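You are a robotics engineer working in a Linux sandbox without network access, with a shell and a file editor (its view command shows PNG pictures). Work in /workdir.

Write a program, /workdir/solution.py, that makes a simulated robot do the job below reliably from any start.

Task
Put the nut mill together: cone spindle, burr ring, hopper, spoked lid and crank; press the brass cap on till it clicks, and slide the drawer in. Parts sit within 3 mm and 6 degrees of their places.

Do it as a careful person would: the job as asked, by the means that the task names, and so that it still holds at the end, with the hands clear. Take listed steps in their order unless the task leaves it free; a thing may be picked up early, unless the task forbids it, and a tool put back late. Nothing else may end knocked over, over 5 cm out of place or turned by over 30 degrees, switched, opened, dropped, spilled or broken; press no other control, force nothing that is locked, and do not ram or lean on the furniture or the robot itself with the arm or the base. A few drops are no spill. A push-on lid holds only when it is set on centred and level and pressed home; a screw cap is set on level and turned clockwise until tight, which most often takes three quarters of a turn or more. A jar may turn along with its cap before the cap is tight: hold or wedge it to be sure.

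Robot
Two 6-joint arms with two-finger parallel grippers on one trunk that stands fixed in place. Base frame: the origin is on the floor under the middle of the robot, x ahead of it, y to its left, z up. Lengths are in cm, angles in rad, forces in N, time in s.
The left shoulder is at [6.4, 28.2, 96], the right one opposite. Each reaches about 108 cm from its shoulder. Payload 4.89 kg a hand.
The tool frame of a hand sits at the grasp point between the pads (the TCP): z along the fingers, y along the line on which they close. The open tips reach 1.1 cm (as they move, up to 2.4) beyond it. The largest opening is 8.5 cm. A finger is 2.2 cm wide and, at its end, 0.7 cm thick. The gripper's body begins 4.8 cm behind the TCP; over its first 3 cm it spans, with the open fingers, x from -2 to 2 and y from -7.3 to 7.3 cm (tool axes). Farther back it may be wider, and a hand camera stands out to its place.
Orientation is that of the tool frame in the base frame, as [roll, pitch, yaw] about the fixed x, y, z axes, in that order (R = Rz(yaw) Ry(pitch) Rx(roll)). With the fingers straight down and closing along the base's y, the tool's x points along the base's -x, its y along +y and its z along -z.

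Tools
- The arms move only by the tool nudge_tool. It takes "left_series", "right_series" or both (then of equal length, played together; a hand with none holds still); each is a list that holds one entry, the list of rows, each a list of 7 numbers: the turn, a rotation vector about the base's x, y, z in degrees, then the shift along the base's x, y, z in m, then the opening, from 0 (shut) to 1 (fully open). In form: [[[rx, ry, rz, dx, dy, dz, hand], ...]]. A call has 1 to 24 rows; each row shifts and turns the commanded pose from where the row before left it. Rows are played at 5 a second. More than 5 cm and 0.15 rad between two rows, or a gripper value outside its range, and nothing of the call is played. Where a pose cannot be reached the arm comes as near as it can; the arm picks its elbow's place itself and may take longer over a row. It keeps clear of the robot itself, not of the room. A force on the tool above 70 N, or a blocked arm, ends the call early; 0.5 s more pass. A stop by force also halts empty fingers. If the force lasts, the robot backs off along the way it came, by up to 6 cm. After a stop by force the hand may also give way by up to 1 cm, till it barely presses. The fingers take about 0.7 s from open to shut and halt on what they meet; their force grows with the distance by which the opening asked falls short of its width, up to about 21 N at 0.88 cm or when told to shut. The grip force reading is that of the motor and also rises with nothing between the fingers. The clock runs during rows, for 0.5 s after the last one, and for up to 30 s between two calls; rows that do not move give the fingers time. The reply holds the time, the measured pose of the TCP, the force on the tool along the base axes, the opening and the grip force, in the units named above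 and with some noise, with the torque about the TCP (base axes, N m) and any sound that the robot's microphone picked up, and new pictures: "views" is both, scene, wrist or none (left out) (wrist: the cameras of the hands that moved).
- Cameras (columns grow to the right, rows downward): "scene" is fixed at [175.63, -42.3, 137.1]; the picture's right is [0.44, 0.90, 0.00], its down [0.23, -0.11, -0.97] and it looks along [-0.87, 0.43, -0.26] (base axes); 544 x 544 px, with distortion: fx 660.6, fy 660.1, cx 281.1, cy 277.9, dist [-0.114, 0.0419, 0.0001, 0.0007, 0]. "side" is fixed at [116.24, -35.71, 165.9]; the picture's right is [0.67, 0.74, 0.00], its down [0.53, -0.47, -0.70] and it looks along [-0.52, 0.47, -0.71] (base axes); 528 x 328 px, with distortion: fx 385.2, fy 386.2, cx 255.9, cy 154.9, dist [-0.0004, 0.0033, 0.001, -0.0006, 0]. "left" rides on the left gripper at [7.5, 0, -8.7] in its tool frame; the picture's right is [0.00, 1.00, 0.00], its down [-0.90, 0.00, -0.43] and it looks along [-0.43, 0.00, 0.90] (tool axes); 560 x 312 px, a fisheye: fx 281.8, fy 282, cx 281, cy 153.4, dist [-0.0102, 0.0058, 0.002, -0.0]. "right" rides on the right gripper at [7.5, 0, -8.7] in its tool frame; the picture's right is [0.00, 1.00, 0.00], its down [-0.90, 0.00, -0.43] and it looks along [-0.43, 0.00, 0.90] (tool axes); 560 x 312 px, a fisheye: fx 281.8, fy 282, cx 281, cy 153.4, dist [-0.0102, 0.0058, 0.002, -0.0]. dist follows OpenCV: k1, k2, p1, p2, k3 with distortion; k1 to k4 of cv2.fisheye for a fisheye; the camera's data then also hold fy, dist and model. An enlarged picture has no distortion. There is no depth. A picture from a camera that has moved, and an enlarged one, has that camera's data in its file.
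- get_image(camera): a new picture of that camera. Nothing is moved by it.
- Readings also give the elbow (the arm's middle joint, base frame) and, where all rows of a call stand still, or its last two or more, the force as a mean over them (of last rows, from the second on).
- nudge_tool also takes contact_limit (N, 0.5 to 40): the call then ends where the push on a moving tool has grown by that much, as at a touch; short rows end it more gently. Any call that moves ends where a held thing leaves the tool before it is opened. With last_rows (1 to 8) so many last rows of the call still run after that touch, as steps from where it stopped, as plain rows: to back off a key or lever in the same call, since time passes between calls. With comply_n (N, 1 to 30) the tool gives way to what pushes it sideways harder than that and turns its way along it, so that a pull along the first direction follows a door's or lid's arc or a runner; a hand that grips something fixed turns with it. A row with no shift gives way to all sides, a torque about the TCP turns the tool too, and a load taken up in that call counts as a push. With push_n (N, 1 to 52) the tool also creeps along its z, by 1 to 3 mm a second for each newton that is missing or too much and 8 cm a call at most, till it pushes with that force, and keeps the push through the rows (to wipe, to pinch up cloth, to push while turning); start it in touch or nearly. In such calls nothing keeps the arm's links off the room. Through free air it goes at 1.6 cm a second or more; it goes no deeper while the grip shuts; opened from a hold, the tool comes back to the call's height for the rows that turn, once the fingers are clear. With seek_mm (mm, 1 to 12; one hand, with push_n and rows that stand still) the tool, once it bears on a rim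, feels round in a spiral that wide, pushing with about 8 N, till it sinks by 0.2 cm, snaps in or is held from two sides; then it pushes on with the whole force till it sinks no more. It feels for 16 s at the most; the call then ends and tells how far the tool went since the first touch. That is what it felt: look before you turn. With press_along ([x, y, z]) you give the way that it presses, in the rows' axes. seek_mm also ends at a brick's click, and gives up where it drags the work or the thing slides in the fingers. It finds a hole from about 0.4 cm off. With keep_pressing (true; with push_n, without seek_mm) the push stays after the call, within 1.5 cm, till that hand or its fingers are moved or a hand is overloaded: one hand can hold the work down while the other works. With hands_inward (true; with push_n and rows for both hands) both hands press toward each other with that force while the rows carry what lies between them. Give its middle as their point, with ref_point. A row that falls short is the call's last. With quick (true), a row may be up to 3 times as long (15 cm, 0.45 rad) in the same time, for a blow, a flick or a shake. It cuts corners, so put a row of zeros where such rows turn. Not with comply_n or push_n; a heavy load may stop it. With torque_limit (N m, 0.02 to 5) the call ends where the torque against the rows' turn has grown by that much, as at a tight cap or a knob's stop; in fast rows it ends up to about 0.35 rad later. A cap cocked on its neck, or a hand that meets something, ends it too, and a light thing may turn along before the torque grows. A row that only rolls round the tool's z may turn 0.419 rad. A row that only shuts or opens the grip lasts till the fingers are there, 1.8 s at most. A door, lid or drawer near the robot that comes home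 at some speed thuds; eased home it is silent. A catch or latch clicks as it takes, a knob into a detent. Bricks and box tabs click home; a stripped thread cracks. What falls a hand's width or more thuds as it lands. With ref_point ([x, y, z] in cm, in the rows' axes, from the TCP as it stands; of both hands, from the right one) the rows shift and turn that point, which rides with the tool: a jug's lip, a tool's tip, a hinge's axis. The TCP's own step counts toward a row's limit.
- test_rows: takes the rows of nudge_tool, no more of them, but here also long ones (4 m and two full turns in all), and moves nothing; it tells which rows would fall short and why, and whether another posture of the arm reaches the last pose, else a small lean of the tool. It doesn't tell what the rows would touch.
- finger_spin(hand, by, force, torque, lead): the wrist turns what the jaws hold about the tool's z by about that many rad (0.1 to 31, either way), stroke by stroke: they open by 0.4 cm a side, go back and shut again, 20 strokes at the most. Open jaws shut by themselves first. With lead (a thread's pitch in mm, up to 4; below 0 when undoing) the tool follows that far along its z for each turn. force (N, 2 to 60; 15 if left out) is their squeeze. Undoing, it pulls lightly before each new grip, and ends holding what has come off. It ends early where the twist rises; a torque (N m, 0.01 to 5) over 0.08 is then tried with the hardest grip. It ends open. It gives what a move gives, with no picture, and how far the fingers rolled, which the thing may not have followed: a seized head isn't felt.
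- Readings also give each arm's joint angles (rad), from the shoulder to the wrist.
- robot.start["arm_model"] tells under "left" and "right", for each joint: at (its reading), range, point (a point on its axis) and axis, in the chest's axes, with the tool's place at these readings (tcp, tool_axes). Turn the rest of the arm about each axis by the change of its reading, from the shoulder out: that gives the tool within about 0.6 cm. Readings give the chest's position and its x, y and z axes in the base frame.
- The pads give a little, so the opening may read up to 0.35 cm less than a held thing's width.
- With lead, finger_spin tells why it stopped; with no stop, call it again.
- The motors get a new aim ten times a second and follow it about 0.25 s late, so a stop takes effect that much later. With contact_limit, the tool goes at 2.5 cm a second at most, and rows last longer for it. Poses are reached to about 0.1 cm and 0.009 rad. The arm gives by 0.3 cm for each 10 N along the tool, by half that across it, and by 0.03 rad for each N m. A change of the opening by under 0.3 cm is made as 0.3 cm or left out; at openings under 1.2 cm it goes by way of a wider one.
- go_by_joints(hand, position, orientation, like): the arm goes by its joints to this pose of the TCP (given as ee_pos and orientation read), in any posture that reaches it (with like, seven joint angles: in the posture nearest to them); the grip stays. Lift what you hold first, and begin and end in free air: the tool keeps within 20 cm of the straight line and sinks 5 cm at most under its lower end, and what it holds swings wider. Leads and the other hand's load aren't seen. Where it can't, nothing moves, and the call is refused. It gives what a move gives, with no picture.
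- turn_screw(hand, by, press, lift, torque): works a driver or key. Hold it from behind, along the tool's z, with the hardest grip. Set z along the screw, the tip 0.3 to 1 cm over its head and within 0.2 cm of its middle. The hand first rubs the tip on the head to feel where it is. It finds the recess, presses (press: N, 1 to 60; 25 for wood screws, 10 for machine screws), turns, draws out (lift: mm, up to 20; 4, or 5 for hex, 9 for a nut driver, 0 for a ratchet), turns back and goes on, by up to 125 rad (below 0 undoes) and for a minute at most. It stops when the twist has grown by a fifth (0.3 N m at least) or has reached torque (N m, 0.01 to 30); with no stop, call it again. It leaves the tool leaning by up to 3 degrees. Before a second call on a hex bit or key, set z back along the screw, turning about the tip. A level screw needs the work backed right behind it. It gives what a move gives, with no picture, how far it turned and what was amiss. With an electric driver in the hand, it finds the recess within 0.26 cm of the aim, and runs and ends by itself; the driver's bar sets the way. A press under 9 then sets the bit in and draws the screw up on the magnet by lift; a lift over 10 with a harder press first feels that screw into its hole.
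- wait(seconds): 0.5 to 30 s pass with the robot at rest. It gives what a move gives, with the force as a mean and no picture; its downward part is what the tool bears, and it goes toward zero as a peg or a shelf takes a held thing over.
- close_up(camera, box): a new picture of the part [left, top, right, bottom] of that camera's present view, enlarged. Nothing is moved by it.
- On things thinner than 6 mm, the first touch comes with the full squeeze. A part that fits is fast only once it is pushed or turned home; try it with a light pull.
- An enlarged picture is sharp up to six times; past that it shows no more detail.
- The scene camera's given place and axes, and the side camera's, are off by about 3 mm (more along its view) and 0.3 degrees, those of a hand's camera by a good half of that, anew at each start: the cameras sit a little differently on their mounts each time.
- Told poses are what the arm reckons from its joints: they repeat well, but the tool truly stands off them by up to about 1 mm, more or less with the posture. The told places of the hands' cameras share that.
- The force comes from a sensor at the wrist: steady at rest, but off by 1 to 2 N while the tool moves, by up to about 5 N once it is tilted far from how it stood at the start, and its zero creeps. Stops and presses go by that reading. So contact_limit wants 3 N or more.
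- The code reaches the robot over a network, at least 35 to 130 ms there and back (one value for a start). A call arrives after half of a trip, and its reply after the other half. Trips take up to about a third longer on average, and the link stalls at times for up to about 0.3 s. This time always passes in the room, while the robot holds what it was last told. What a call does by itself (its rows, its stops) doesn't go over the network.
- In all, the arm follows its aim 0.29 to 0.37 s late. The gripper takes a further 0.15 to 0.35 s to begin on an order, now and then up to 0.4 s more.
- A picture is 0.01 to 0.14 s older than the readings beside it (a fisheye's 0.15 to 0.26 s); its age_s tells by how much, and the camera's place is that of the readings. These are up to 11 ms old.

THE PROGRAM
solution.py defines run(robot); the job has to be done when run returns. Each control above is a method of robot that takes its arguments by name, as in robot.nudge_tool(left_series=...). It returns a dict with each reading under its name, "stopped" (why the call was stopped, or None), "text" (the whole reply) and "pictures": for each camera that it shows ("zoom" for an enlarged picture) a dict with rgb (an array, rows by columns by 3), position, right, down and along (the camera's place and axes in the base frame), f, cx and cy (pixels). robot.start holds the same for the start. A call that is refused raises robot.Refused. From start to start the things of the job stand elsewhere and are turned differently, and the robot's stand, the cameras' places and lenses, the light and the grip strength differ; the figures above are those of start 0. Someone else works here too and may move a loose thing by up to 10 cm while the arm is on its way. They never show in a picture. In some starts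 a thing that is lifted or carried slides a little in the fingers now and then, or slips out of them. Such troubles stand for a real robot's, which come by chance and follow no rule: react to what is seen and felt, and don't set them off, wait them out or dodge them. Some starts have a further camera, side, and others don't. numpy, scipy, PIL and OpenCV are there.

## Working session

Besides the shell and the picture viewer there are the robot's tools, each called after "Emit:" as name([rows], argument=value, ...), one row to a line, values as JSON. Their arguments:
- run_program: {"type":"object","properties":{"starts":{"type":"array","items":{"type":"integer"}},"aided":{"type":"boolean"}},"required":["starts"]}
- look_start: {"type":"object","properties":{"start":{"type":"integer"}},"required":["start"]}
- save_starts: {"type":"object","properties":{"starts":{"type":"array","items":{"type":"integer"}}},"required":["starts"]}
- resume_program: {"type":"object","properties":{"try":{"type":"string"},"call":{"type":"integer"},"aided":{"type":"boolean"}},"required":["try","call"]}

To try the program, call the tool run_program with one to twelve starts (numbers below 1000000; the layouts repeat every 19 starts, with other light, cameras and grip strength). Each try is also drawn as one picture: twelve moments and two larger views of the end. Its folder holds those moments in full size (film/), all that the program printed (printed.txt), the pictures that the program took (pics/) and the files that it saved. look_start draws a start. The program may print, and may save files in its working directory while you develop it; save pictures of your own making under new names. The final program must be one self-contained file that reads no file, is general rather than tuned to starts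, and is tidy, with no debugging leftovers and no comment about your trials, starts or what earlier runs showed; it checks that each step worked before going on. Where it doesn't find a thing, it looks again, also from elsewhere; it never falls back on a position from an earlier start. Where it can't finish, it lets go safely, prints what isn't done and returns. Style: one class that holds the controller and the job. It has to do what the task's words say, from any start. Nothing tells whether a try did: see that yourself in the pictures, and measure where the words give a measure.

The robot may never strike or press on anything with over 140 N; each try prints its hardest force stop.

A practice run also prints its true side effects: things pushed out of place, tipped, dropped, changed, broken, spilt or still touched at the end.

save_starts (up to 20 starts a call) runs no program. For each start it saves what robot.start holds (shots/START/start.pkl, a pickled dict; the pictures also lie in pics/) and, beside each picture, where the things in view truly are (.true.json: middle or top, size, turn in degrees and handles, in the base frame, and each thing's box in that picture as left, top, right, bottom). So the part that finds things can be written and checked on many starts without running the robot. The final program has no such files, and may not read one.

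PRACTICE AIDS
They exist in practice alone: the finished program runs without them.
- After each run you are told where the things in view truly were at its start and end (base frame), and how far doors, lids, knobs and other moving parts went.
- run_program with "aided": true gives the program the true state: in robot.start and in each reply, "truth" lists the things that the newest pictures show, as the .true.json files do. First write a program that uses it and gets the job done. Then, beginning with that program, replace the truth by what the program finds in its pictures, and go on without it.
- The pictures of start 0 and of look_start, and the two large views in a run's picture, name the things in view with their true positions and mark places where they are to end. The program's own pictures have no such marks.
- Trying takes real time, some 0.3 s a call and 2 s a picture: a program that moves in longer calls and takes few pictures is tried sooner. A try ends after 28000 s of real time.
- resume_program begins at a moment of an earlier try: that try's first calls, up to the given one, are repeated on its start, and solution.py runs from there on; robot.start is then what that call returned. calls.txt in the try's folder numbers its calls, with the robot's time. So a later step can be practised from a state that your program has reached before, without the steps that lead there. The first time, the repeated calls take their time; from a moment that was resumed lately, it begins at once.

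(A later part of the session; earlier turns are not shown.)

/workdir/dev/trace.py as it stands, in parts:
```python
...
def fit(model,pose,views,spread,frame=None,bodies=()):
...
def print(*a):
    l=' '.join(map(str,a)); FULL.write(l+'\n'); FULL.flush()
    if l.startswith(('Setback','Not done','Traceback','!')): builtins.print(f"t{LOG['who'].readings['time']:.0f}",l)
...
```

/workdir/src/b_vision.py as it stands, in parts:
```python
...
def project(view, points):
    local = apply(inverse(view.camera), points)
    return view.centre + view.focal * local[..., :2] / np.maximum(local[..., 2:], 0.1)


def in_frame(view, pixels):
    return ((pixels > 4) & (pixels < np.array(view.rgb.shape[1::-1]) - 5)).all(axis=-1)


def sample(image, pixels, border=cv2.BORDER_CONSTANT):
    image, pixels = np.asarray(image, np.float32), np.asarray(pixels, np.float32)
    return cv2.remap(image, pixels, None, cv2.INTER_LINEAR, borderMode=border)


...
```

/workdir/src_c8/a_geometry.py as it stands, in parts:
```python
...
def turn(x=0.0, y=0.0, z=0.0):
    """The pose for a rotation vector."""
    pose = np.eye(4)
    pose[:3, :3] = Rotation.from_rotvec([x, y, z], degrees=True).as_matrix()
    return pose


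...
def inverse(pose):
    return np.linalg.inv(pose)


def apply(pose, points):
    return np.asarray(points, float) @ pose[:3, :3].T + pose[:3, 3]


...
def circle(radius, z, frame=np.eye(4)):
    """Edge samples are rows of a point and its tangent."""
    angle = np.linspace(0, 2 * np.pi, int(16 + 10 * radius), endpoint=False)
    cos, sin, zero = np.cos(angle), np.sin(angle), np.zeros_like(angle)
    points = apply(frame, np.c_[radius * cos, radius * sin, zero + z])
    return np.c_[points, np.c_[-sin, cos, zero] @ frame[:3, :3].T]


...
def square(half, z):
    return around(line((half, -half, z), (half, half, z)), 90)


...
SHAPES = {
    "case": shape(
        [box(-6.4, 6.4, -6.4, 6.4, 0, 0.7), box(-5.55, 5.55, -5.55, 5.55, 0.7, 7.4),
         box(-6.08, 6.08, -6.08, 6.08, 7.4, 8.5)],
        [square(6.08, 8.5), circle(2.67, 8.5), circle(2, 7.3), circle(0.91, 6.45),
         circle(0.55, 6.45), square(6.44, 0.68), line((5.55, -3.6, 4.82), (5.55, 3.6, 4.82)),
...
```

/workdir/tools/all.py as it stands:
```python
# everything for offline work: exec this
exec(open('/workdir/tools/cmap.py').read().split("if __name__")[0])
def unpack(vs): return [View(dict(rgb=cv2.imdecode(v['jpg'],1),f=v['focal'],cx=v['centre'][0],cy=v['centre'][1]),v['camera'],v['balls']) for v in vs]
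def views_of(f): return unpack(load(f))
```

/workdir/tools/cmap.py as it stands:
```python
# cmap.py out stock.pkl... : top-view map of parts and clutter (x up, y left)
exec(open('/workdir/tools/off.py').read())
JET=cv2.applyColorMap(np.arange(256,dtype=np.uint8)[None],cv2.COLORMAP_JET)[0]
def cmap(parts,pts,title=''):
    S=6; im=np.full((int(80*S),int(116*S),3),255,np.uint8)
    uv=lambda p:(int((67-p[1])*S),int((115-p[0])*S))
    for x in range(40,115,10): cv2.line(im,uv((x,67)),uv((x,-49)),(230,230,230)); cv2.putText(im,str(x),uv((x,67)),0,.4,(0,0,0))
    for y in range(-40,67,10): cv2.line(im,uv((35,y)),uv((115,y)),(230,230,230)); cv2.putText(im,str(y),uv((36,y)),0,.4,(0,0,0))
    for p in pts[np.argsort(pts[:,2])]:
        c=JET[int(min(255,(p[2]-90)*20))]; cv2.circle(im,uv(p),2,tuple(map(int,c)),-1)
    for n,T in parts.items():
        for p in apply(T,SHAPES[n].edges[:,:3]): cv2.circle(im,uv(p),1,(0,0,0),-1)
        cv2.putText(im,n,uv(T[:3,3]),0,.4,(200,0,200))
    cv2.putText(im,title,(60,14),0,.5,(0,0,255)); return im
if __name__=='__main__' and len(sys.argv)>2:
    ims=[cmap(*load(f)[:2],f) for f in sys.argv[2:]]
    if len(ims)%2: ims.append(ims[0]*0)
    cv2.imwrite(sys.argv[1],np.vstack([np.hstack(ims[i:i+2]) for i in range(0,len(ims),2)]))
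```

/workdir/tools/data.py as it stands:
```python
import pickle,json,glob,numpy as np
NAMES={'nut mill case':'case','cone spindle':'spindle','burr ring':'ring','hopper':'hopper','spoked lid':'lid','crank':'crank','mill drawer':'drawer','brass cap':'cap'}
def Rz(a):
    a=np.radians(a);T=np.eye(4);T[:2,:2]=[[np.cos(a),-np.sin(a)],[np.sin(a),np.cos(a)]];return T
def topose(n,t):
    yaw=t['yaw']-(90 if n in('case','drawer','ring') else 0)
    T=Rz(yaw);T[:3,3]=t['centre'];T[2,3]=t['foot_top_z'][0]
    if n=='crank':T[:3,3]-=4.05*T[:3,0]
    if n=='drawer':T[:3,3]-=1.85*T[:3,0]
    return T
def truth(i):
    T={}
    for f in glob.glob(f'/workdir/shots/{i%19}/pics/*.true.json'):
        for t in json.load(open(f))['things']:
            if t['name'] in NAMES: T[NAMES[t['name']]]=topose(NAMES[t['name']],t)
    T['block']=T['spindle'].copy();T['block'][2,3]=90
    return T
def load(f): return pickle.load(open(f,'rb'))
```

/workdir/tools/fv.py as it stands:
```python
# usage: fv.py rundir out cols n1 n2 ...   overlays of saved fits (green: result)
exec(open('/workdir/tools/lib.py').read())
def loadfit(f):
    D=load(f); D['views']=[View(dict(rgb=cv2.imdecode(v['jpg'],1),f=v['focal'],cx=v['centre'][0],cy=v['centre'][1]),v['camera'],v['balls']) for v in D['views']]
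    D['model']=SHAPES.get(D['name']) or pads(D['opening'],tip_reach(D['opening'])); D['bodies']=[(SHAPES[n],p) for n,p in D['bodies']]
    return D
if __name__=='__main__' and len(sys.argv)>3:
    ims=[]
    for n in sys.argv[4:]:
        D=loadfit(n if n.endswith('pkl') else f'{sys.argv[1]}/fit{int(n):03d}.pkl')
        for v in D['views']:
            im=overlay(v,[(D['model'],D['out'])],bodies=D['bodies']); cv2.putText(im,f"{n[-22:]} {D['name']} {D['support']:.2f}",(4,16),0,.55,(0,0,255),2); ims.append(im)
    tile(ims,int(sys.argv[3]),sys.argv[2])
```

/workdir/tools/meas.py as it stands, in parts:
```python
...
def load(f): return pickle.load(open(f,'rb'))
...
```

View /tmp/a.png

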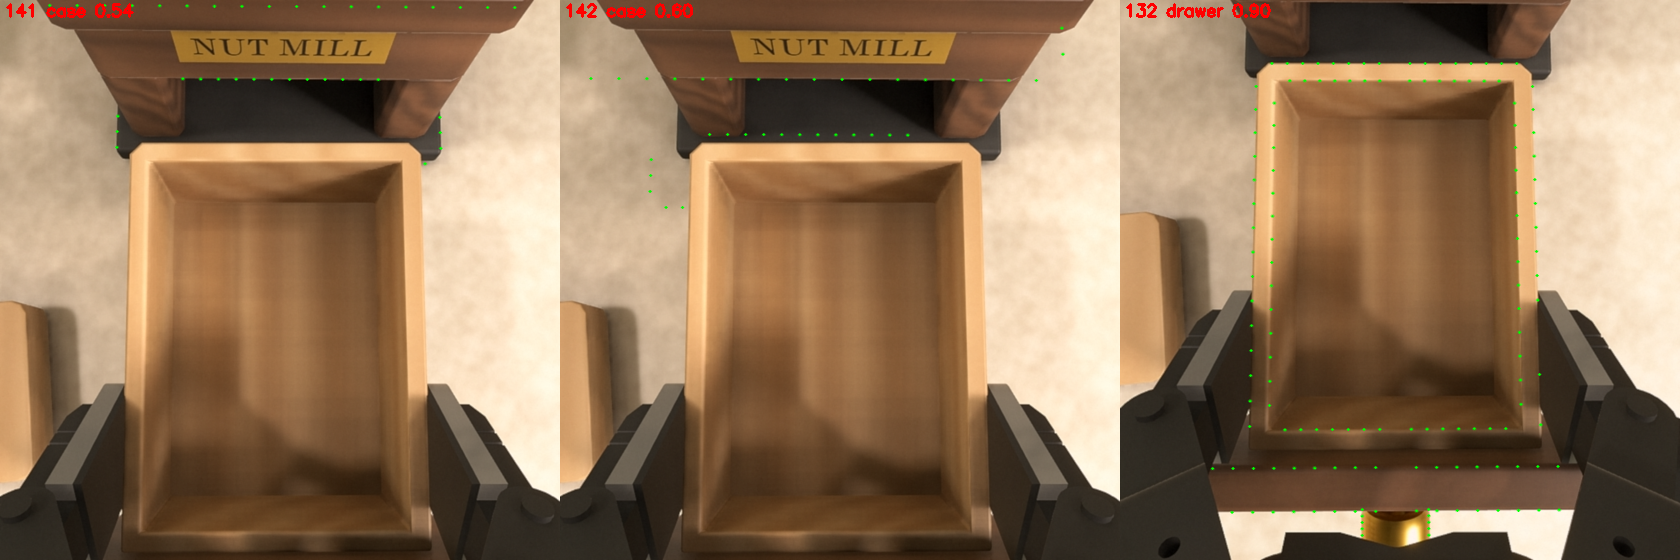

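```bash
cd /workdir; cat src/a_geometry.py; cat src/c_arm.py
```

```text
"""Puts the nut mill together. Lengths are in cm, angles in degrees, forces in N.

The hand cameras find every part by matching a model of its edges. A part is measured again in
the fingers, next to its seat and by the same camera, so that the camera's own errors cancel.
"""
from collections import namedtuple
from contextlib import contextmanager
from functools import lru_cache
from itertools import product

import cv2
import numpy as np
from scipy.sparse.csgraph import connected_components, dijkstra
from scipy.spatial import cKDTree
from scipy.spatial.transform import Rotation

COUNTER = 90.0
UP = np.array([0.0, 0.0, 1.0])
SIDE = {"left": 1, "right": -1}


# ---------------------------------------------------------------- poses (4 x 4 matrices)

def shift(x=0.0, y=0.0, z=0.0):
    pose = np.eye(4)
    pose[:3, 3] = x, y, z
    return pose


def turn(x=0.0, y=0.0, z=0.0):
    """The pose for a rotation vector."""
    pose = np.eye(4)
    pose[:3, :3] = Rotation.from_rotvec([x, y, z], degrees=True).as_matrix()
    return pose


def turn_between(start, end):
    return Rotation.from_matrix(end[:3, :3] @ start[:3, :3].T).as_rotvec(degrees=True)


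def inverse(pose):
    return np.linalg.inv(pose)


def apply(pose, points):
    return np.asarray(points, float) @ pose[:3, :3].T + pose[:3, 3]


def wrap(angle, period=360.0):
    return (angle + period / 2) % period - period / 2


def bearing(vector):
    return np.degrees(np.arctan2(vector[1], vector[0]))


def lean(pose):
    return np.degrees(np.arccos(np.clip(pose[2, 2], -1, 1)))


def upright(pose):
    return shift(*pose[:3, 3]) @ turn(z=bearing(pose[:3, 0]))


def compass(radius, step):
    """Level offsets of that length, one every `step` degrees."""
    angles = np.radians(np.arange(0, 360, step))
    return radius * np.c_[np.cos(angles), np.sin(angles), 0 * angles]


def unit(vectors):
    return vectors / (np.linalg.norm(vectors, axis=-1, keepdims=True) + 1e-12)


# ---------------------------------------------------------------- models of the parts

Box = namedtuple("Box", "low high")
Lathe = namedtuple("Lathe", "profile frame")
Shape = namedtuple("Shape", "solids cuts edges flanks paint bounds skin")

# Colours as log(green / red), log(blue / green).
WALNUT, BEECH, BRASS = (-0.29, -0.23), (-0.19, -0.29), (-0.23, -0.68)
GREEN, STEEL = (0.13, -0.26), (-0.04, -0.06)


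def box(x0, x1, y0, y1, z0, z1):
    return Box(np.array([x0, y0, z0]), np.array([x1, y1, z1]))


def lathe(*profile, frame=np.eye(4)):
    """A body of revolution about the frame's z, from its outline of (radius, height) pairs."""
    return Lathe(np.array(profile, float), frame)


def rod(radius, z0, z1, frame=np.eye(4)):
    return lathe((0, z0), (radius, z0), (radius, z1), (0, z1), frame=frame)


def circle(radius, z, frame=np.eye(4)):
    """Edge samples are rows of a point and its tangent."""
    angle = np.linspace(0, 2 * np.pi, int(16 + 10 * radius), endpoint=False)
    cos, sin, zero = np.cos(angle), np.sin(angle), np.zeros_like(angle)
    points = apply(frame, np.c_[radius * cos, radius * sin, zero + z])
    return np.c_[points, np.c_[-sin, cos, zero] @ frame[:3, :3].T]


def line(start, end):
    start, end = np.array(start, float), np.array(end, float)
    count = int(4 + 1.2 * np.linalg.norm(end - start))
    steps = (np.arange(count)[:, None] + 1.0) / (count + 1)
    return np.c_[start + steps * (end - start), np.tile(unit(end - start), (count, 1))]


def mirrored(edges):
    return np.vstack([edges, edges * [1, -1, 1, 1, -1, 1]])


def chain(z, *corners):
    """Level edges through the corners, and their mirror image in y."""
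    return mirrored(np.vstack([line((*a, z), (*b, z)) for a, b in zip(corners, corners[1:])]))


def around(edges, step):
    """The edges, repeated every `step` degrees about z."""
    return np.vstack([(edges.reshape(-1, 3) @ turn(z=a)[:3, :3].T).reshape(-1, 6)
                      for a in range(0, 360, step)])


def square(half, z):
    return around(line((half, -half, z), (half, half, z)), 90)


def bounds_of(solids):
    corners = []
    for solid in solids:
        if isinstance(solid, Box):
            corners += [solid.low, solid.high]
        else:
            r, (z0, z1) = solid.profile[:, 0].max(), np.sort(solid.profile[:, 1])[[0, -1]]
            corners += list(apply(solid.frame, [(-r, -r, z0), (r, r, z1)]))
    return Box(np.min(corners, axis=0), np.max(corners, axis=0))


def skin_of(solids):
    """Points about 1.5 cm apart on the edges of the solids."""
    points = []
    for solid in solids:
        if isinstance(solid, Box):
            ticks = [np.linspace(a, b, int((b - a) / 1.5) + 2) for a, b in zip(*solid)]
            grid = np.stack(np.meshgrid(*ticks), axis=-1).reshape(-1, 3)
            points += list(grid[((grid == solid.low) | (grid == solid.high)).sum(axis=1) >= 2])
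        else:
            points += [p for r, z in solid.profile if r for p in circle(r, z, solid.frame)[::3, :3]]
    return np.array(points)[np.unique(np.round(points), axis=0, return_index=True)[1]]


def shape(solids, edges, paint=(), flanks=(), cuts=()):
    """flanks: lathes whose outline shows as an edge. paint: (edge samples, colour) pairs."""
    spots = np.array([(*sample[:3], *colour) for where, colour in paint for sample in where])
    return Shape(solids, cuts, np.vstack(edges), flanks, spots, bounds_of(solids), skin_of(solids))


def pads(opening, tip):
    """The fingers' pale side faces, as the hand's camera sees them."""
    inner, outer, back = opening / 2 + 0.11, opening / 2 + 0.74, tip - 3.65
    edges = [line((1.1, y, tip - 0.4), (1.1, y, back)) for y in (inner, outer)]
    edges += [line((x, inner, z), (x, outer, z)) for x, z in ((1.1, back), (0.98, tip))]
    return shape([box(-1, 1, inner, outer, back, tip - 0.2)], [mirrored(np.vstack(edges))])


LUG = (0.375, 2.55), (0.375, 3.29), (-0.375, 3.29), (-0.375, 2.55)
PEAR = (0.7, 0.41), (0.78, 1.45), (1.3, 2.25), (1.3, 3.35), (0.78, 4.0)
CRANK_KNOB = shift(x=8.0)
DRAWER_KNOB = shift(6.17, 0, 2.2) @ turn(y=90)

# Each origin is under the part's axis or middle. The case's slot and the drawer's knob face +x.
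SHAPES = {
    "case": shape(
        [box(-6.4, 6.4, -6.4, 6.4, 0, 0.7), box(-5.55, 5.55, -5.55, 5.55, 0.7, 7.4),
         box(-6.08, 6.08, -6.08, 6.08, 7.4, 8.5)],
        [square(6.08, 8.5), circle(2.67, 8.5), circle(2, 7.3), circle(0.91, 6.45),
         circle(0.55, 6.45), square(6.44, 0.68), line((5.55, -3.6, 4.82), (5.55, 3.6, 4.82)),
         chain(8.5, (0.48, 2.6), (0.48, 3.41), (-0.48, 3.41), (-0.48, 2.6))],
        [(square(4.5, 8.5), WALNUT), (line((5.55, -2.8, 5.8), (5.55, 2.8, 5.8)), BRASS),
         (line((-5.55, -2.8, 5.8), (-5.55, 2.8, 5.8)), WALNUT)],
        cuts=[rod(2.67, 7.3, 20), rod(2, 6.45, 20), box(-0.48, 0.48, -3.41, 3.41, 7.3, 20),
              box(-4.6, 20, -3.75, 3.75, 0.7, 4.82)]),
    "block": shape(
        [box(-3.18, 3.18, -3.18, 3.18, 0, 1.8)], [square(3.18, 1.8)], [(square(2.6, 1.8), BEECH)]),
    "spindle": shape(
        [rod(0.39, 0, 1.3), lathe((0, 1.3), (1.75, 1.3), (1.75, 1.42), (0.7, 4.6), (0, 4.6)),
         rod(0.6, 4.6, 10.95), box(-0.39, 0.39, -0.39, 0.39, 10.95, 12.4),
         lathe((0, 12.4), (0.35, 12.4), (0.35, 13.13), (0.25, 13.25), (0, 13.25))],
        [circle(1.75, 1.42), circle(0.7, 4.6), circle(0.6, 10.95), square(0.39, 12.4),
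         circle(0.35, 13.13), circle(0.25, 13.25)],
        [(circle(1.25, 3), STEEL), (circle(0.55, 8)[::3], STEEL)],
        flanks=[lathe((1.75, 1.42), (0.7, 4.6)), lathe((0.6, 4.6), (0.6, 10.95)),
                lathe((0.35, 12.4), (0.35, 13.13))]),
    "ring": shape(
        [lathe((1.8, 0), (2.58, 0), (2.58, 2.28), (2.46, 2.4), (2.1, 2.4), (1.5, 0.9)),
         box(-0.37, 0.37, 2, 3.29, 0, 1.06), box(-0.37, 0.37, -3.29, -2, 0, 1.06)],
        [circle(2.585, 2.28), circle(2.1, 2.4), circle(2.58, 0), circle(1.85, 0),
         chain(1.06, *LUG), chain(0, *LUG)],
        [(circle(2.3, 2.4), STEEL), (circle(2.53, 1.5), STEEL), (circle(2.2, 0), STEEL)],
        flanks=[lathe((2.58, 0), (2.58, 2.28))]),
    "hopper": shape(
        [lathe((2.66, 0), (3.03, 0), (3.03, 1.15), (4.95, 4.28), (4.95, 5.5), (4.68, 5.5),
               (4.6, 5.4), (4.6, 4.3), (2.66, 1.2))],
        [circle(4.955, 5.5), circle(4.68, 5.5), circle(2.66, 1.2), circle(2.66, 0.13),
         circle(4.95, 4.28), circle(4.6, 4.3), circle(3.03, 0)],
        [(circle(3.7, 3), GREEN), (circle(4.8, 5.5), GREEN), (circle(4, 2.7), GREEN)],
        flanks=[lathe((3.03, 1.15), (4.95, 4.28))]),
    "lid": shape(
        [lathe((4, 0), (4.35, 0), (4.52, 0.3), (4.52, 0.75), (5, 0.75), (5, 1.1), (4, 1.1)),
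         lathe((0.65, 0), (1.3, 0), (1.3, 2.6), (0.84, 2.6), (0.65, 2.42)),
         *(rod(0.45, 1.2, 4.1, turn(z=a) @ shift(z=0.42) @ turn(y=90)) for a in (0, 120, 240))],
        [circle(5, 1.1), circle(5, 0.75), circle(4, 1.1), circle(4, 0), circle(1.3, 2.6),
         circle(0.84, 2.6), circle(0.65, 2.42), circle(0.65, 0),
         around(chain(0.85, (1.3, 0.41), (4, 0.41)), 120)],
        [(circle(4.5, 1.1), STEEL), (circle(4.2, 0), STEEL)],
        flanks=[lathe((1.3, 1.1), (1.3, 2.6))]),
    "crank": shape(
        [rod(1.21, 0, 1.42), box(0, 8.9, -0.7, 0.7, 0.03, 0.41),
         lathe((0, 0.41), *PEAR, (0, 4), frame=CRANK_KNOB)],
        [circle(1.21, 1.42), circle(1.21, 0.05), square(0.44, 1.42),
         chain(0.41, (1, 0.7), (7, 0.7)), chain(0.03, (1, 0.7), (8.9, 0.7), (8.9, 0))],
        [(circle(0.6, 4, CRANK_KNOB), WALNUT), (circle(1.25, 2.8, CRANK_KNOB), WALNUT),
         (line((1.5, 0, 0.41), (6, 0, 0.41)), STEEL), (circle(1.16, 0.8)[::2], STEEL)],
        flanks=[lathe((1.21, 0), (1.21, 1.42)), lathe(*PEAR, (0, 4.01), frame=CRANK_KNOB)],
        cuts=[box(-0.44, 0.44, -0.44, 0.44, -1, 2)]),
    "cap": shape(
        [lathe((0.36, 0), (1.05, 0), (1.05, 1.42), (0.6, 1.82), (0, 1.82), (0, 1), (0.36, 1))],
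        [circle(1.05, 1.42), circle(0.6, 1.82), circle(1.05, 0.03), circle(0.5, 0)],
        [(circle(0.85, 1.6), BRASS), (circle(1, 0.7), BRASS), (circle(0.8, 0), BRASS)],
        flanks=[lathe((1.05, 0), (1.05, 1.42))]),
    "drawer": shape(
        [box(-4.62, 5.22, -3.6, 3.6, 0, 3.5), box(5.22, 6.17, -4.6, 4.6, 0, 4.4),
         rod(0.4, 0, 0.8, DRAWER_KNOB), rod(0.9, 0.8, 2.2, DRAWER_KNOB)],
        [chain(3.5, (-4.62, 0), (-4.62, 3.6), (5.22, 3.6)),
         chain(3.5, (-4.15, 0), (-4.15, 3.12), (4.69, 3.12), (4.69, 0)),
         chain(4.4, (5.22, 0), (5.22, 4.6), (6.17, 4.6), (6.17, 0)),
         chain(0.05, (-4.62, 0), (-4.62, 3.6), (5.22, 3.6)), chain(0.1, (6.17, 0), (6.17, 4.6))],
        [(chain(3.5, (-4.4, 0), (-4.4, 3.4), (4.9, 3.4)), BEECH),
         (line((5.7, -4, 4.4), (5.7, 4, 4.4)), WALNUT), (line((7.1, 0, 3.1), (8, 0, 3.1)), BRASS)],
        flanks=[lathe((0.9, 0.9), (0.9, 1.9), frame=DRAWER_KNOB)],
        cuts=[box(-4.15, 4.69, -3.12, 3.12, 0.47, 20)]),
}


def solid_distance(solid, points):
    """Signed distance from a box or a lathe, below zero inside."""
    if isinstance(solid, Box):
        over = [np.maximum(low - at, at - high) for at, low, high in zip(points.T, *solid)]
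        outside = np.sqrt(sum(np.maximum(part, 0) ** 2 for part in over))
        return outside + np.minimum(np.maximum.reduce(over), 0)
    local = apply(inverse(solid.frame), points)
    r, z = np.hypot(local[:, 0], local[:, 1]), local[:, 2]
    least, inside = np.full(len(r), np.inf), np.zeros(len(r), bool)
    for (r0, z0), (r1, z1) in zip(solid.profile, np.roll(solid.profile, -1, axis=0)):
        if r0 or r1:
            dr, dz = r1 - r0, z1 - z0
            t = np.clip(((r - r0) * dr + (z - z0) * dz) / (dr * dr + dz * dz), 0, 1)
            least = np.minimum(least, np.hypot(r - r0 - t * dr, z - z0 - t * dz))
            if dz:
                inside ^= ((z0 > z) != (z1 > z)) & (r < r0 + (z - z0) * dr / dz)
    return np.where(inside, -least, least)


def middle_of(model):
    return np.mean(model.bounds, axis=0)


def radius_of(model):
    low, high = model.bounds
    return (high - low).max() / 2


def laid(model, turned):
    """The pose of a part that is turned so and rests on the ground with its middle over the origin."""
    x, y, _ = apply(turned, middle_of(model))
    return shift(-x, -y, -apply(turned, model.skin)[:, 2].min()) @ turned


def distance(model, pose, points, within=0.0):
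    """Signed distance from a part; farther off than `within`, that from the box around it."""
    local = apply(inverse(pose), np.reshape(points, (-1, 3)))
    result = solid_distance(model.bounds, local)
    near = result <= within
    if near.any():
        exact = np.min([solid_distance(solid, local[near]) for solid in model.solids], axis=0)
        for cut in model.cuts:
            exact = np.maximum(exact, -solid_distance(cut, local[near]))
        result[near] = exact
    return result.reshape(np.shape(points)[:-1])


def outline(flank, eye):
    """The lines and arcs along which a lathe turns away from the eye."""
    x, y, z = apply(inverse(flank.frame), eye)
    edges, limits = [], []
    for (r0, z0), (r1, z1) in zip(flank.profile, flank.profile[1:]):
        limits.append((r0 + (r1 - r0) * (z - z0) / (z1 - z0)) / (np.hypot(x, y) + 1e-9))
        if abs(limits[-1]) < 0.6:
            for angle in np.arctan2(y, x) + np.arccos(limits[-1]) * np.array([1, -1]):
                ends = [(r * np.cos(angle), r * np.sin(angle), h) for r, h in ((r0, z0), (r1, z1))]
                edges.append(line(*apply(flank.frame, ends)))
    for (r, h), below, above in zip(flank.profile[1:], limits, limits[1:]):
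        facing = circle(r, h)[:, :2] @ (x, y) / (r * np.hypot(x, y) + 1e-9)
        edges.append(circle(r, h, flank.frame)[(above < facing) & (facing < below)])
    return edges


def unhidden(points, eye, bodies, balls=()):
    """Which points the eye sees past the (model, pose) bodies and the (x, y, z, radius) balls."""
    rays = unit(eye - points)
    steps = np.r_[0.12, 0.2, np.arange(0.3, 20, 0.2)]
    probes = points[:, None] + rays[:, None] * steps[:, None]
    beyond = steps > np.linalg.norm(eye - points, axis=1)[:, None]
    seen = np.ones(len(points), bool)
    for model, pose in bodies:
        seen[seen] = ((distance(model, pose, probes[seen]) > -0.02) | beyond[seen]).all(axis=1)
    if len(balls):
        to_ball = balls[None, :, :3] - points[:, None]
        along = np.maximum((to_ball * rays[:, None]).sum(axis=2), 0)
        miss = np.linalg.norm(to_ball - along[..., None] * rays[:, None], axis=2)
        seen &= (miss > balls[:, 3]).all(axis=1)
    return seen


def seen_edges(model, pose, eye, bodies=(), balls=()):
    """The edge samples, in the part's frame, that can be seen from the eye."""
    local_eye = apply(inverse(pose), eye)
    edges = np.vstack([model.edges] + [e for f in model.flanks for e in outline(f, local_eye)])
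    return edges[unhidden(apply(pose, edges[:, :3]), eye, [(model, pose), *bodies], balls)]


# ---------------------------------------------------------------- the arm and the hand

ARM_BASE = np.array([6.0, 42.0, 96.0])
UPPER_ARM, FOREARM, WRIST_OFFSET, WRIST_LINK, HAND_LENGTH = 42.5, 39.2, 13.4, 10.0, 24.2
FULL_OPENING = 8.5
CAMERA_TILT = 25.5
CAMERA = shift(7.5, 0, -8.8) @ turn(y=-CAMERA_TILT) @ turn(z=90)


def hand_turn(heading, tilt):
    """Fingers down with the camera toward `heading`, then swung that way by `tilt`."""
    return turn(z=heading) @ turn(y=-tilt) @ turn(x=180)


def tip_reach(opening):
    """How far the fingertips stand out beyond the TCP."""
    return np.sqrt(5.7 ** 2 - (opening / 2 - 0.47) ** 2) - 3.23


def hand_balls(opening):
    """Balls (x, y, z, radius) in the tool frame that fill out the hand."""
    w, tip = opening / 2, tip_reach(opening)
    balls = [(x, w + 0.4, tip - z, 0.45) for x in (-0.7, 0, 0.7) for z in (0.4, 1.1, 1.9, 2.7, 3.5)]
    balls += [(x, w + 0.85, tip - z, 0.65) for x in (-0.35, 0.35) for z in (1.3, 2.4, 3.5)]
    for t in np.linspace(0, 1, 5):
        inner = np.array([w + 0.8, tip - 4.6]) * (1 - t) + np.array([1.3, -7.7]) * t
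        outer = np.array([w + 1.8 + 3.6 * t, tip - 4.3 - 4.2 * t])
        if opening > 4:
            outer[0] -= (w - 2) * t
        balls += [(x, *inner, 0.8) for x in (-1.2, 0, 1.2)] + [(x, *outer, 0.85) for x in (-0.6, 0.6)]
    balls += [(0, 1.9, -6.8, 2.0), (0, 4.3, -7.8, 1.5)]
    balls += [(x, -y, z, r) for x, y, z, r in balls]
    balls += [(0, 0, -6.8, 2.0), (8.0, 0, -9.9, 1.9), (5.3, 0, -11.0, 0.9)]
    return np.array(balls + [(0, 0, -z, 4.6) for z in (12, 15, 19, 23, 27)])


def posture(hand, tools):
    """For a stack of tool poses: the room left to the arm's limits, the bearing of the arm's
    plane, and balls along its wrist and forearm. The room is below zero out of reach."""
    base = ARM_BASE * [1, SIDE[hand], 1]
    x_axis, z_axis = tools[:, :3, 0], tools[:, :3, 2]
    wrist = tools[:, :3, 3] - HAND_LENGTH * z_axis - base
    out = np.maximum(np.hypot(wrist[:, 0], wrist[:, 1]), WRIST_OFFSET)
    swing = np.arctan2(wrist[:, 1], wrist[:, 0]) + SIDE[hand] * np.arcsin(WRIST_OFFSET / out)
    ahead = np.c_[np.cos(swing), np.sin(swing), 0 * swing]
    across = np.cross(UP, ahead)
    link = unit(np.cross(z_axis, across))
    end = wrist - WRIST_LINK * link + SIDE[hand] * WRIST_OFFSET * across
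    span = np.linalg.norm(end, axis=1)
    cos = (UPPER_ARM ** 2 + span ** 2 - FOREARM ** 2) / (2 * UPPER_ARM * span)
    rise = np.arctan2(end[:, 2], (end * ahead).sum(axis=1)) + np.arccos(np.clip(cos, -1, 1))
    elbow = UPPER_ARM * (np.cos(rise)[:, None] * ahead + np.sin(rise)[:, None] * UP)
    roll = np.degrees(np.arccos(np.clip(-(x_axis * link).sum(axis=1), -1, 1)))
    room = np.min([UPPER_ARM + FOREARM - 0.8 - span, span - 24, (171 - roll) / 3,
                   (0.85 - np.abs((z_axis * across).sum(axis=1))) * 40], axis=0)
    joint = wrist - WRIST_LINK * link
    centres = [wrist - link * t for t in (5, 10, 12)] + [(joint + end) / 2, end]
    centres += [end + (elbow - end) * t for t in (0.15, 0.3, 0.5)]
    centres = np.stack(centres, axis=1) + base
    return room, np.degrees(swing), np.concatenate([centres, 0 * centres[..., :1] + 5.2], axis=2)


def carried(tools, balls):
    """The balls' places for a stack of tool poses."""
    centres = balls[:, :3] @ tools[:, :3, :3].transpose(0, 2, 1) + tools[:, None, :3, 3]
    return np.concatenate([centres, 0 * centres[..., :1] + balls[:, 3:]], axis=2)


def winding(hand, tools):
    """The hand's heading, counted on through the range that the wrist can turn."""
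    middle = posture(hand, tools)[1] + 180
    return middle + wrap(bearing(tools[:, :3, 1].T) + 90 - middle)


def between(hand, start, end, fractions):
    """Tool poses along a straight move that turns the way round that the wrist can go."""
    ends = np.array([start, end])
    heading = winding(hand, ends)
    first, last = (turn(z=-h) @ pose for h, pose in zip(heading, ends))
    t = np.array(fractions)[:, None]
    swings = Rotation.from_rotvec((heading[0] + t * (heading[1] - heading[0])) * UP, degrees=True)
    tilts = Rotation.from_rotvec(t * turn_between(first, last), degrees=True)
    tools = np.tile(start, (len(t), 1, 1))
    tools[:, :3, :3] = (swings * tilts).as_matrix() @ first[:3, :3]
    tools[:, :3, 3] += t * (end - start)[:3, 3]
    return tools


def straight(hand, start, end, step=3.0, angle=7.0):
    """The poses of a straight move in steps of at most the given size, without the start."""
    turns = Rotation.from_matrix(between(hand, start, end, np.linspace(0, 1, 9))[:, :3, :3])
    swept = 8 * np.degrees((turns[1:] * turns[:-1].inv()).magnitude().max())
    count = int(max(np.linalg.norm(end[:3, 3] - start[:3, 3]) / step, swept / angle)) + 1
    return between(hand, start, end, np.arange(1, count + 1) / count)


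def raised(pose, *heights):
    return np.array([shift(z=height) @ pose for height in heights])


def way_out(tool):
    """The poses by which the hand leaves a part: back along its fingers, then up."""
    back = tool @ shift(z=-4)
    return [tool, tool @ shift(z=-2), back, shift(z=7 - (back - tool)[2, 3]) @ back]


def cheapest_way(stops, rates, true_cost):
    """The legs of a cheap way from the first of the stops to the second. A leg's cost is guessed
    from the rates per length at its ends and middle, and worked out once it looks worth taking."""
    fit_ones = np.r_[0, 1, 2 + np.argsort(rates[2:])[:300]]
    places, ends = stops[fit_ones], rates[fit_ones]
    middles = rates[cKDTree(stops).query((places[:, None] + places) / 2)[1]]
    lengths = np.linalg.norm(places[:, None] - places, axis=2) + 1
    costs = lengths * (ends[:, None] + middles + ends) / 3
    known = np.zeros(costs.shape, bool)
    while True:
        before, way = dijkstra(costs, indices=0, return_predecessors=True)[1], [1]
        while way[0] > 0:
            way.insert(0, before[way[0]])
        fresh = [leg for leg in zip(way, way[1:]) if not known[leg]]
        if not fresh:
            return list(zip(fit_ones[way], fit_ones[way[1:]]))
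        for i, j in fresh:
            costs[i, j], known[i, j] = true_cost(fit_ones[i], fit_ones[j]) + 1, True
        costs[~known] *= 1.005
```

```bash
cd /workdir; cat tools/lib.py | head -40; cat > /tmp/lab.py <<'E'
exec(open('/workdir/tools/fv.py').read().split("if __name__")[0])
import glob,re
ims=[]
for run in ['030_start122','030_start123','030_start124','030_start118']:
    L=open(f'runs/{run}/log.txt').read()
    ns=re.findall(r'fit(\d+) case',L)
    for n in [ns[0],ns[-2],ns[-1]]:
        D=loadfit(f'runs/{run}/fit{n}.pkl'); v=D['views'][0]; P=D['out']
        for flip in (0,180):
            Q=P@turn(z=flip)
            if apply(inverse(Q),v.camera[:3,3])[0]>6: break
        ys=np.arange(-6.5,6.5,0.025); zs=np.arange(8.6,0,-0.025)
        Y,Z=np.meshgrid(ys,zs); pts=np.stack([0*Y+5.56,Y,Z],-1)
        px=project(v,apply(Q,pts)); im=sample(v.rgb,px).astype(np.uint8)
        m=(im[...,0].astype(int)-im[...,2]>70)&(im[...,1]>0.72*im[...,0])&(Z>4.8)&(Z<7.4)
        if m.sum()>1000: print(run,n,np.percentile(Y[m],[0.3,99.7]).round(2),np.percentile(Z[m],[0.3,99.7]).round(2))
        ims.append(im)
out=np.vstack([np.hstack(ims[i:i+3]) for i in range(0,12,3)]); cv2.imwrite('/tmp/a.png',out[...,::-1])
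E
timeout 300 python3 /tmp/lab.py
```

```text
import sys,time; sys.path.insert(0,'/workdir/tools')
from data import *
for f in ('a_geometry','b_vision','c_arm'): exec(open(f'/workdir/src/{f}.py').read())
np.set_printoptions(precision=2,suppress=True,linewidth=170)
def toolof(L,h):
    T=np.eye(4);T[:3,:3]=Rotation.from_euler('xyz',L[h+'_orientation']).as_matrix();T[:3,3]=L[h+'_ee_pos'];return T
def viewof(f):
    pic,L=load(f);C=np.eye(4);C[:3,:3]=Rotation.from_matrix(np.c_[pic['right'],pic['down'],pic['along']]).as_matrix();C[:3,3]=pic['position']
    h=min(SIDE,key=lambda h:np.linalg.norm(np.array(L[h+'_ee_pos'])-pic['position']))
    return View(pic,C,carried(toolof(L,h)[None],hand_balls(L[h+'_opening']))[0])
def rgb(v): return v.rgb[...,::-1].copy()
def overlay(v,items,im=None,bodies=()):
    im=rgb(v) if im is None else im
    for m,p in items:
        e=samples_in_view(m,p,v,bodies)
        for u,w in project(v,apply(p,e[:,:3])): cv2.circle(im,(int(round(u*16)),int(round(w*16))),14,(0,255,0),-1,cv2.LINE_AA,4)
    return im
def tile(ims,cols,out,s=1):
    ims=[cv2.resize(i,(560,560)) for i in ims]
    while len(ims)%cols: ims.append(np.zeros_like(ims[0]))
    a=np.vstack([np.hstack(ims[i:i+cols]) for i in range(0,len(ims),cols)])
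    cv2.imwrite(out,cv2.resize(a,None,fx=s,fy=s,interpolation=cv2.INTER_AREA))

030_start122 007 [-6.27 -3.67] [4.82 7.3 ]
030_start122 157 [-3.1   3.23] [4.85 6.22]
030_start122 160 [-3.1   5.75] [4.92 6.12]
030_start123 151 [-3.05  3.03] [5.4 6.7]
030_start123 154 [-3.1  3.1] [5.2  6.07]
030_start124 120 [-3.05  3.08] [5.41 6.  ]
030_start118 007 [-6.1   2.95] [4.82 7.4 ]
030_start118 136 [-3.07  3.08] [5.22 6.62]
030_start118 139 [-5.3   3.13] [4.95 7.32]
```

View /tmp/a.png

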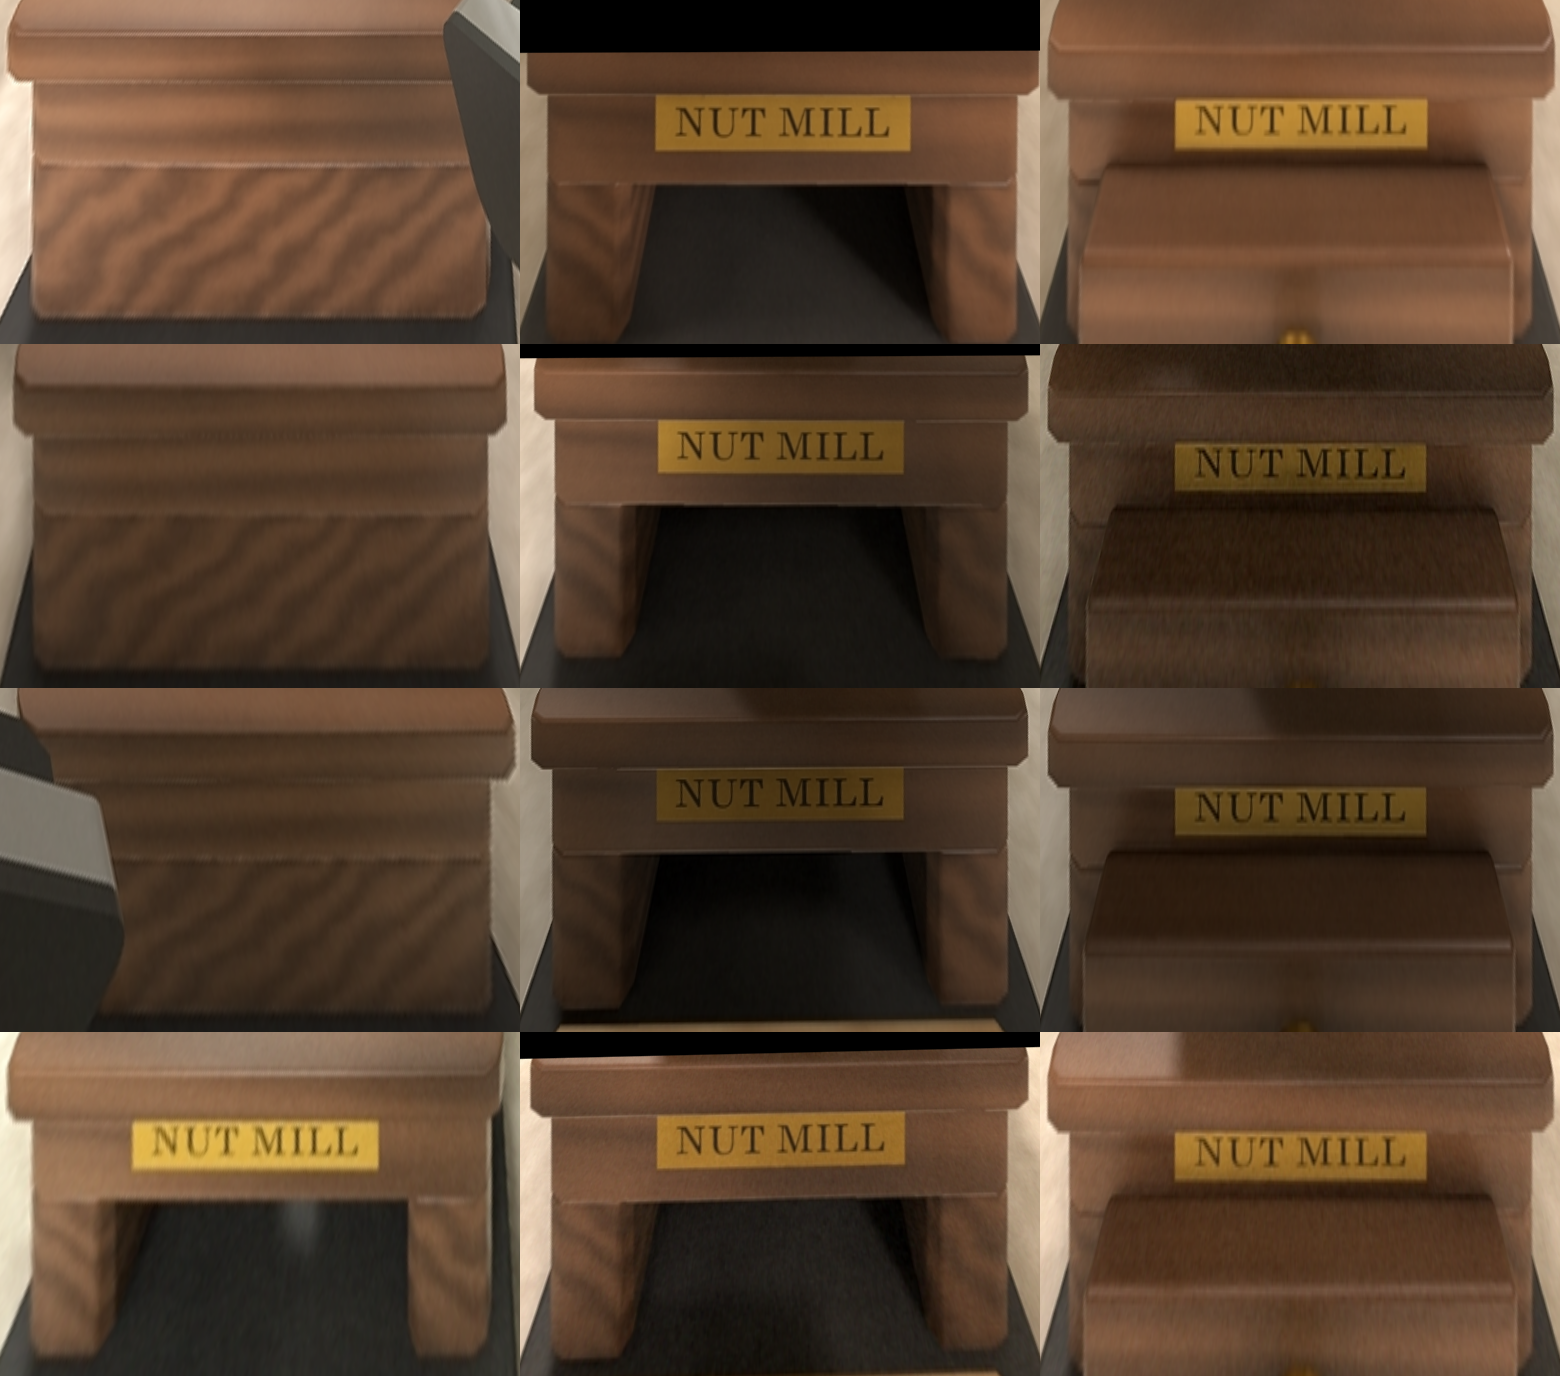

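```bash
cd /workdir; cat > /tmp/lab.py <<'E'
exec(open('/workdir/tools/fv.py').read().split("if __name__")[0])
import glob,re
rows=[]
for run in sorted(glob.glob('runs/02[5-9]_*')+glob.glob('runs/030_*')):
    try: L=open(f'{run}/log.txt').read()
    except: continue
    for n,s in re.findall(r'fit(\d+) case sup ([\d.]+)',L):
        if float(s)<0.88: continue
        try: D=loadfit(f'{run}/fit{n}.pkl')
        except Exception as e: continue
        v=D['views'][0]; P=D['out']
        if not in_frame(v,project(v,apply(P,square(6.08,8.5)[:,:3]))).mean()>0.7: continue
        for flip in (0,180):
            Q=P@turn(z=flip); c=apply(inverse(Q),v.camera[:3,3])
            if c[0]>9: break
        else: continue
        ys=np.arange(-6.5,6.5,0.025); zs=np.arange(8.6,0,-0.025)
        Y,Z=np.meshgrid(ys,zs); pts=np.stack([0*Y+5.56,Y,Z],-1)
        px=project(v,apply(Q,pts)); im=np.log(sample(v.rgb,px)+20)
        yel=im[...,1]-im[...,2]
        mid=np.abs(ys)<2.7
        prof=yel[:,mid].mean(1); g=np.gradient(cv2.GaussianBlur(prof[:,None],(0,0),2)[:,0]); sel=(zs>4.5)&(zs<5.8)
        if prof[(zs>5.3)&(zs<6)].mean()<0.45: continue
        zl=zs[sel][g[sel].argmin()]
        band=(zs>zl+0.1)&(zs<zl+0.5); py=yel[band].mean(0); gy=np.gradient(cv2.GaussianBlur(py[:,None],(0,0),2)[:,0])
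        a=(ys<-2.8)&(ys>-3.6); b=(ys>2.8)&(ys<3.6)
        y0,y1=ys[a][gy[a].argmax()],ys[b][gy[b].argmin()]
        pr=im[:,mid,0].mean(1); g=np.gradient(cv2.GaussianBlur(pr[:,None],(0,0),2)[:,0]); sel=(zs<zl-0.35)&(zs>zl-1.3)
        zs_=zs[sel][g[sel].argmin()]
        rows.append(((c[2]-5)/(c[0]-5.56),zl,zs_,y0,y1,c[1]))
R=np.array(rows); R=R[R[:,0].argsort()]; print(len(R))
for ch in np.array_split(R,8): print(np.median(ch,axis=0),np.std(ch[:,1:3],axis=0))
E
timeout 500 python3 /tmp/lab.py
```

```text
67
[ 1.85  5.17  4.42 -3.22  2.95  5.  ] [0.01 0.03]
[ 2.11  4.82  3.92 -3.17  3.23 -0.23] [0.18 0.42]
[ 2.17  5.05  4.12 -3.2   3.15  0.26] [0.14 0.37]
[ 2.21  5.01  4.34 -3.27  3.01  4.87] [0.11 0.22]
[ 2.23  5.01  4.   -3.2   3.15  0.22] [0.12 0.23]
[ 2.24  5.01  4.35 -3.17  3.2   0.08] [0.12 0.32]
[ 2.26  5.05  4.37 -3.07  3.2  -2.18] [0.03 0.16]
[ 2.3   4.94  4.11 -3.14  3.11  0.54] [0.19 0.16]
```

```bash
cd /workdir; cat > /tmp/lab.py <<'E'
exec(open('/workdir/tools/all.py').read())
import glob,re
rows=[]
for run in sorted(glob.glob('runs/028_*')+glob.glob('runs/029_*')+glob.glob('runs/030_*')):
    try: vs=unpack(load(f'{run}/survey1.pkl')); P0=load(f'{run}/stock1.pkl')[0]['case']
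    except Exception as e: print(e); continue
    for v in vs:
        if not in_frame(v,project(v,apply(P0,square(6.08,8.5)[:,:3]))).mean()>0.8: continue
        for flip in (0,180):
            Q=P0@turn(z=flip); c=apply(inverse(Q),v.camera[:3,3])
            if c[0]>9: break
        else: continue
        f=fit(SHAPES['case']._replace(edges=np.vstack([square(6.08,8.5),circle(2.67,8.5),square(6.44,0.68)])),Q,[v],(0.1,0.1,0.01,0,0,0.5)); Q=f.pose
        if f.support<0.8: continue
        c=apply(inverse(Q),v.camera[:3,3])
        ys=np.arange(-6.5,6.5,0.025); zs=np.arange(8.6,0,-0.025)
        Y,Z=np.meshgrid(ys,zs); pts=np.stack([0*Y+5.56,Y,Z],-1)
        px=project(v,apply(Q,pts)); im=np.log(sample(v.rgb,px)+20)
        if not in_frame(v,px[(Z>3)&(Z<7)&(np.abs(Y)<4)]).all(): continue
        yel=im[...,1]-im[...,2]
        mid=np.abs(ys)<2.7
        prof=yel[:,mid].mean(1); g=np.gradient(cv2.GaussianBlur(prof[:,None],(0,0),2)[:,0]); sel=(zs>4.3)&(zs<5.8)
        if prof[(zs>5.3)&(zs<5.8)].mean()<0.45: continue
        zl=zs[sel][g[sel].argmin()]
        band=(zs>zl+0.1)&(zs<zl+0.5); py=yel[band].mean(0); gy=np.gradient(cv2.GaussianBlur(py[:,None],(0,0),2)[:,0])
        a=(ys<-2.6)&(ys>-3.8); b=(ys>2.6)&(ys<3.8)
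        y0,y1=ys[a][gy[a].argmax()],ys[b][gy[b].argmin()]
        pr=im[:,mid,0].mean(1); g=np.gradient(cv2.GaussianBlur(pr[:,None],(0,0),2)[:,0]); sel=(zs<zl-0.45)&(zs>zl-1.1)
        zs_=zs[sel][g[sel].argmin()]
        rows.append(((c[2]-5)/(c[0]-5.56),zl,zs_,y0,y1,c[1]/(c[0]-5.56)))
R=np.array(rows); R=R[R[:,0].argsort()]; print(len(R))
for ch in np.array_split(R,8): print(np.median(ch,axis=0),np.std(ch[:,1:3],axis=0))
R=R[R[:,0]<3.5]
print('label',np.polyfit(R[:,0],R[:,1],1),'slot',np.polyfit(R[:,0],R[:,2],1),'mid',np.polyfit(R[:,5],(R[:,3]+R[:,4])/2,1),'half',np.median(R[:,4]-R[:,3])/2)
E
timeout 550 python3 /tmp/lab.py
```

```text
14
[ 2.52  4.86  4.32 -2.96  3.28 -0.42] [0.01 0.  ]
[ 2.75  4.71  4.21 -3.16  3.19 -0.02] [0.14 0.11]
[ 3.1   4.49  3.97 -3.17  3.15  0.08] [0.01 0.  ]
[ 3.34  4.47  3.96 -2.72  3.48 -0.81] [0.03 0.04]
[ 3.37  4.49  3.94 -3.2   3.19  0.05] [0.01 0.01]
[ 3.44  4.45  3.96 -3.26  3.15  0.16] [0.05 0.04]
[ 3.55  4.4   3.9  -2.7   3.55 -0.95] [0. 0.]
[ 3.55  4.45  4.   -3.4   2.95  0.54] [0. 0.]
label [-0.44  5.94] slot [-0.42  5.37] mid [-0.4   0.01] half 3.175000000000045
```

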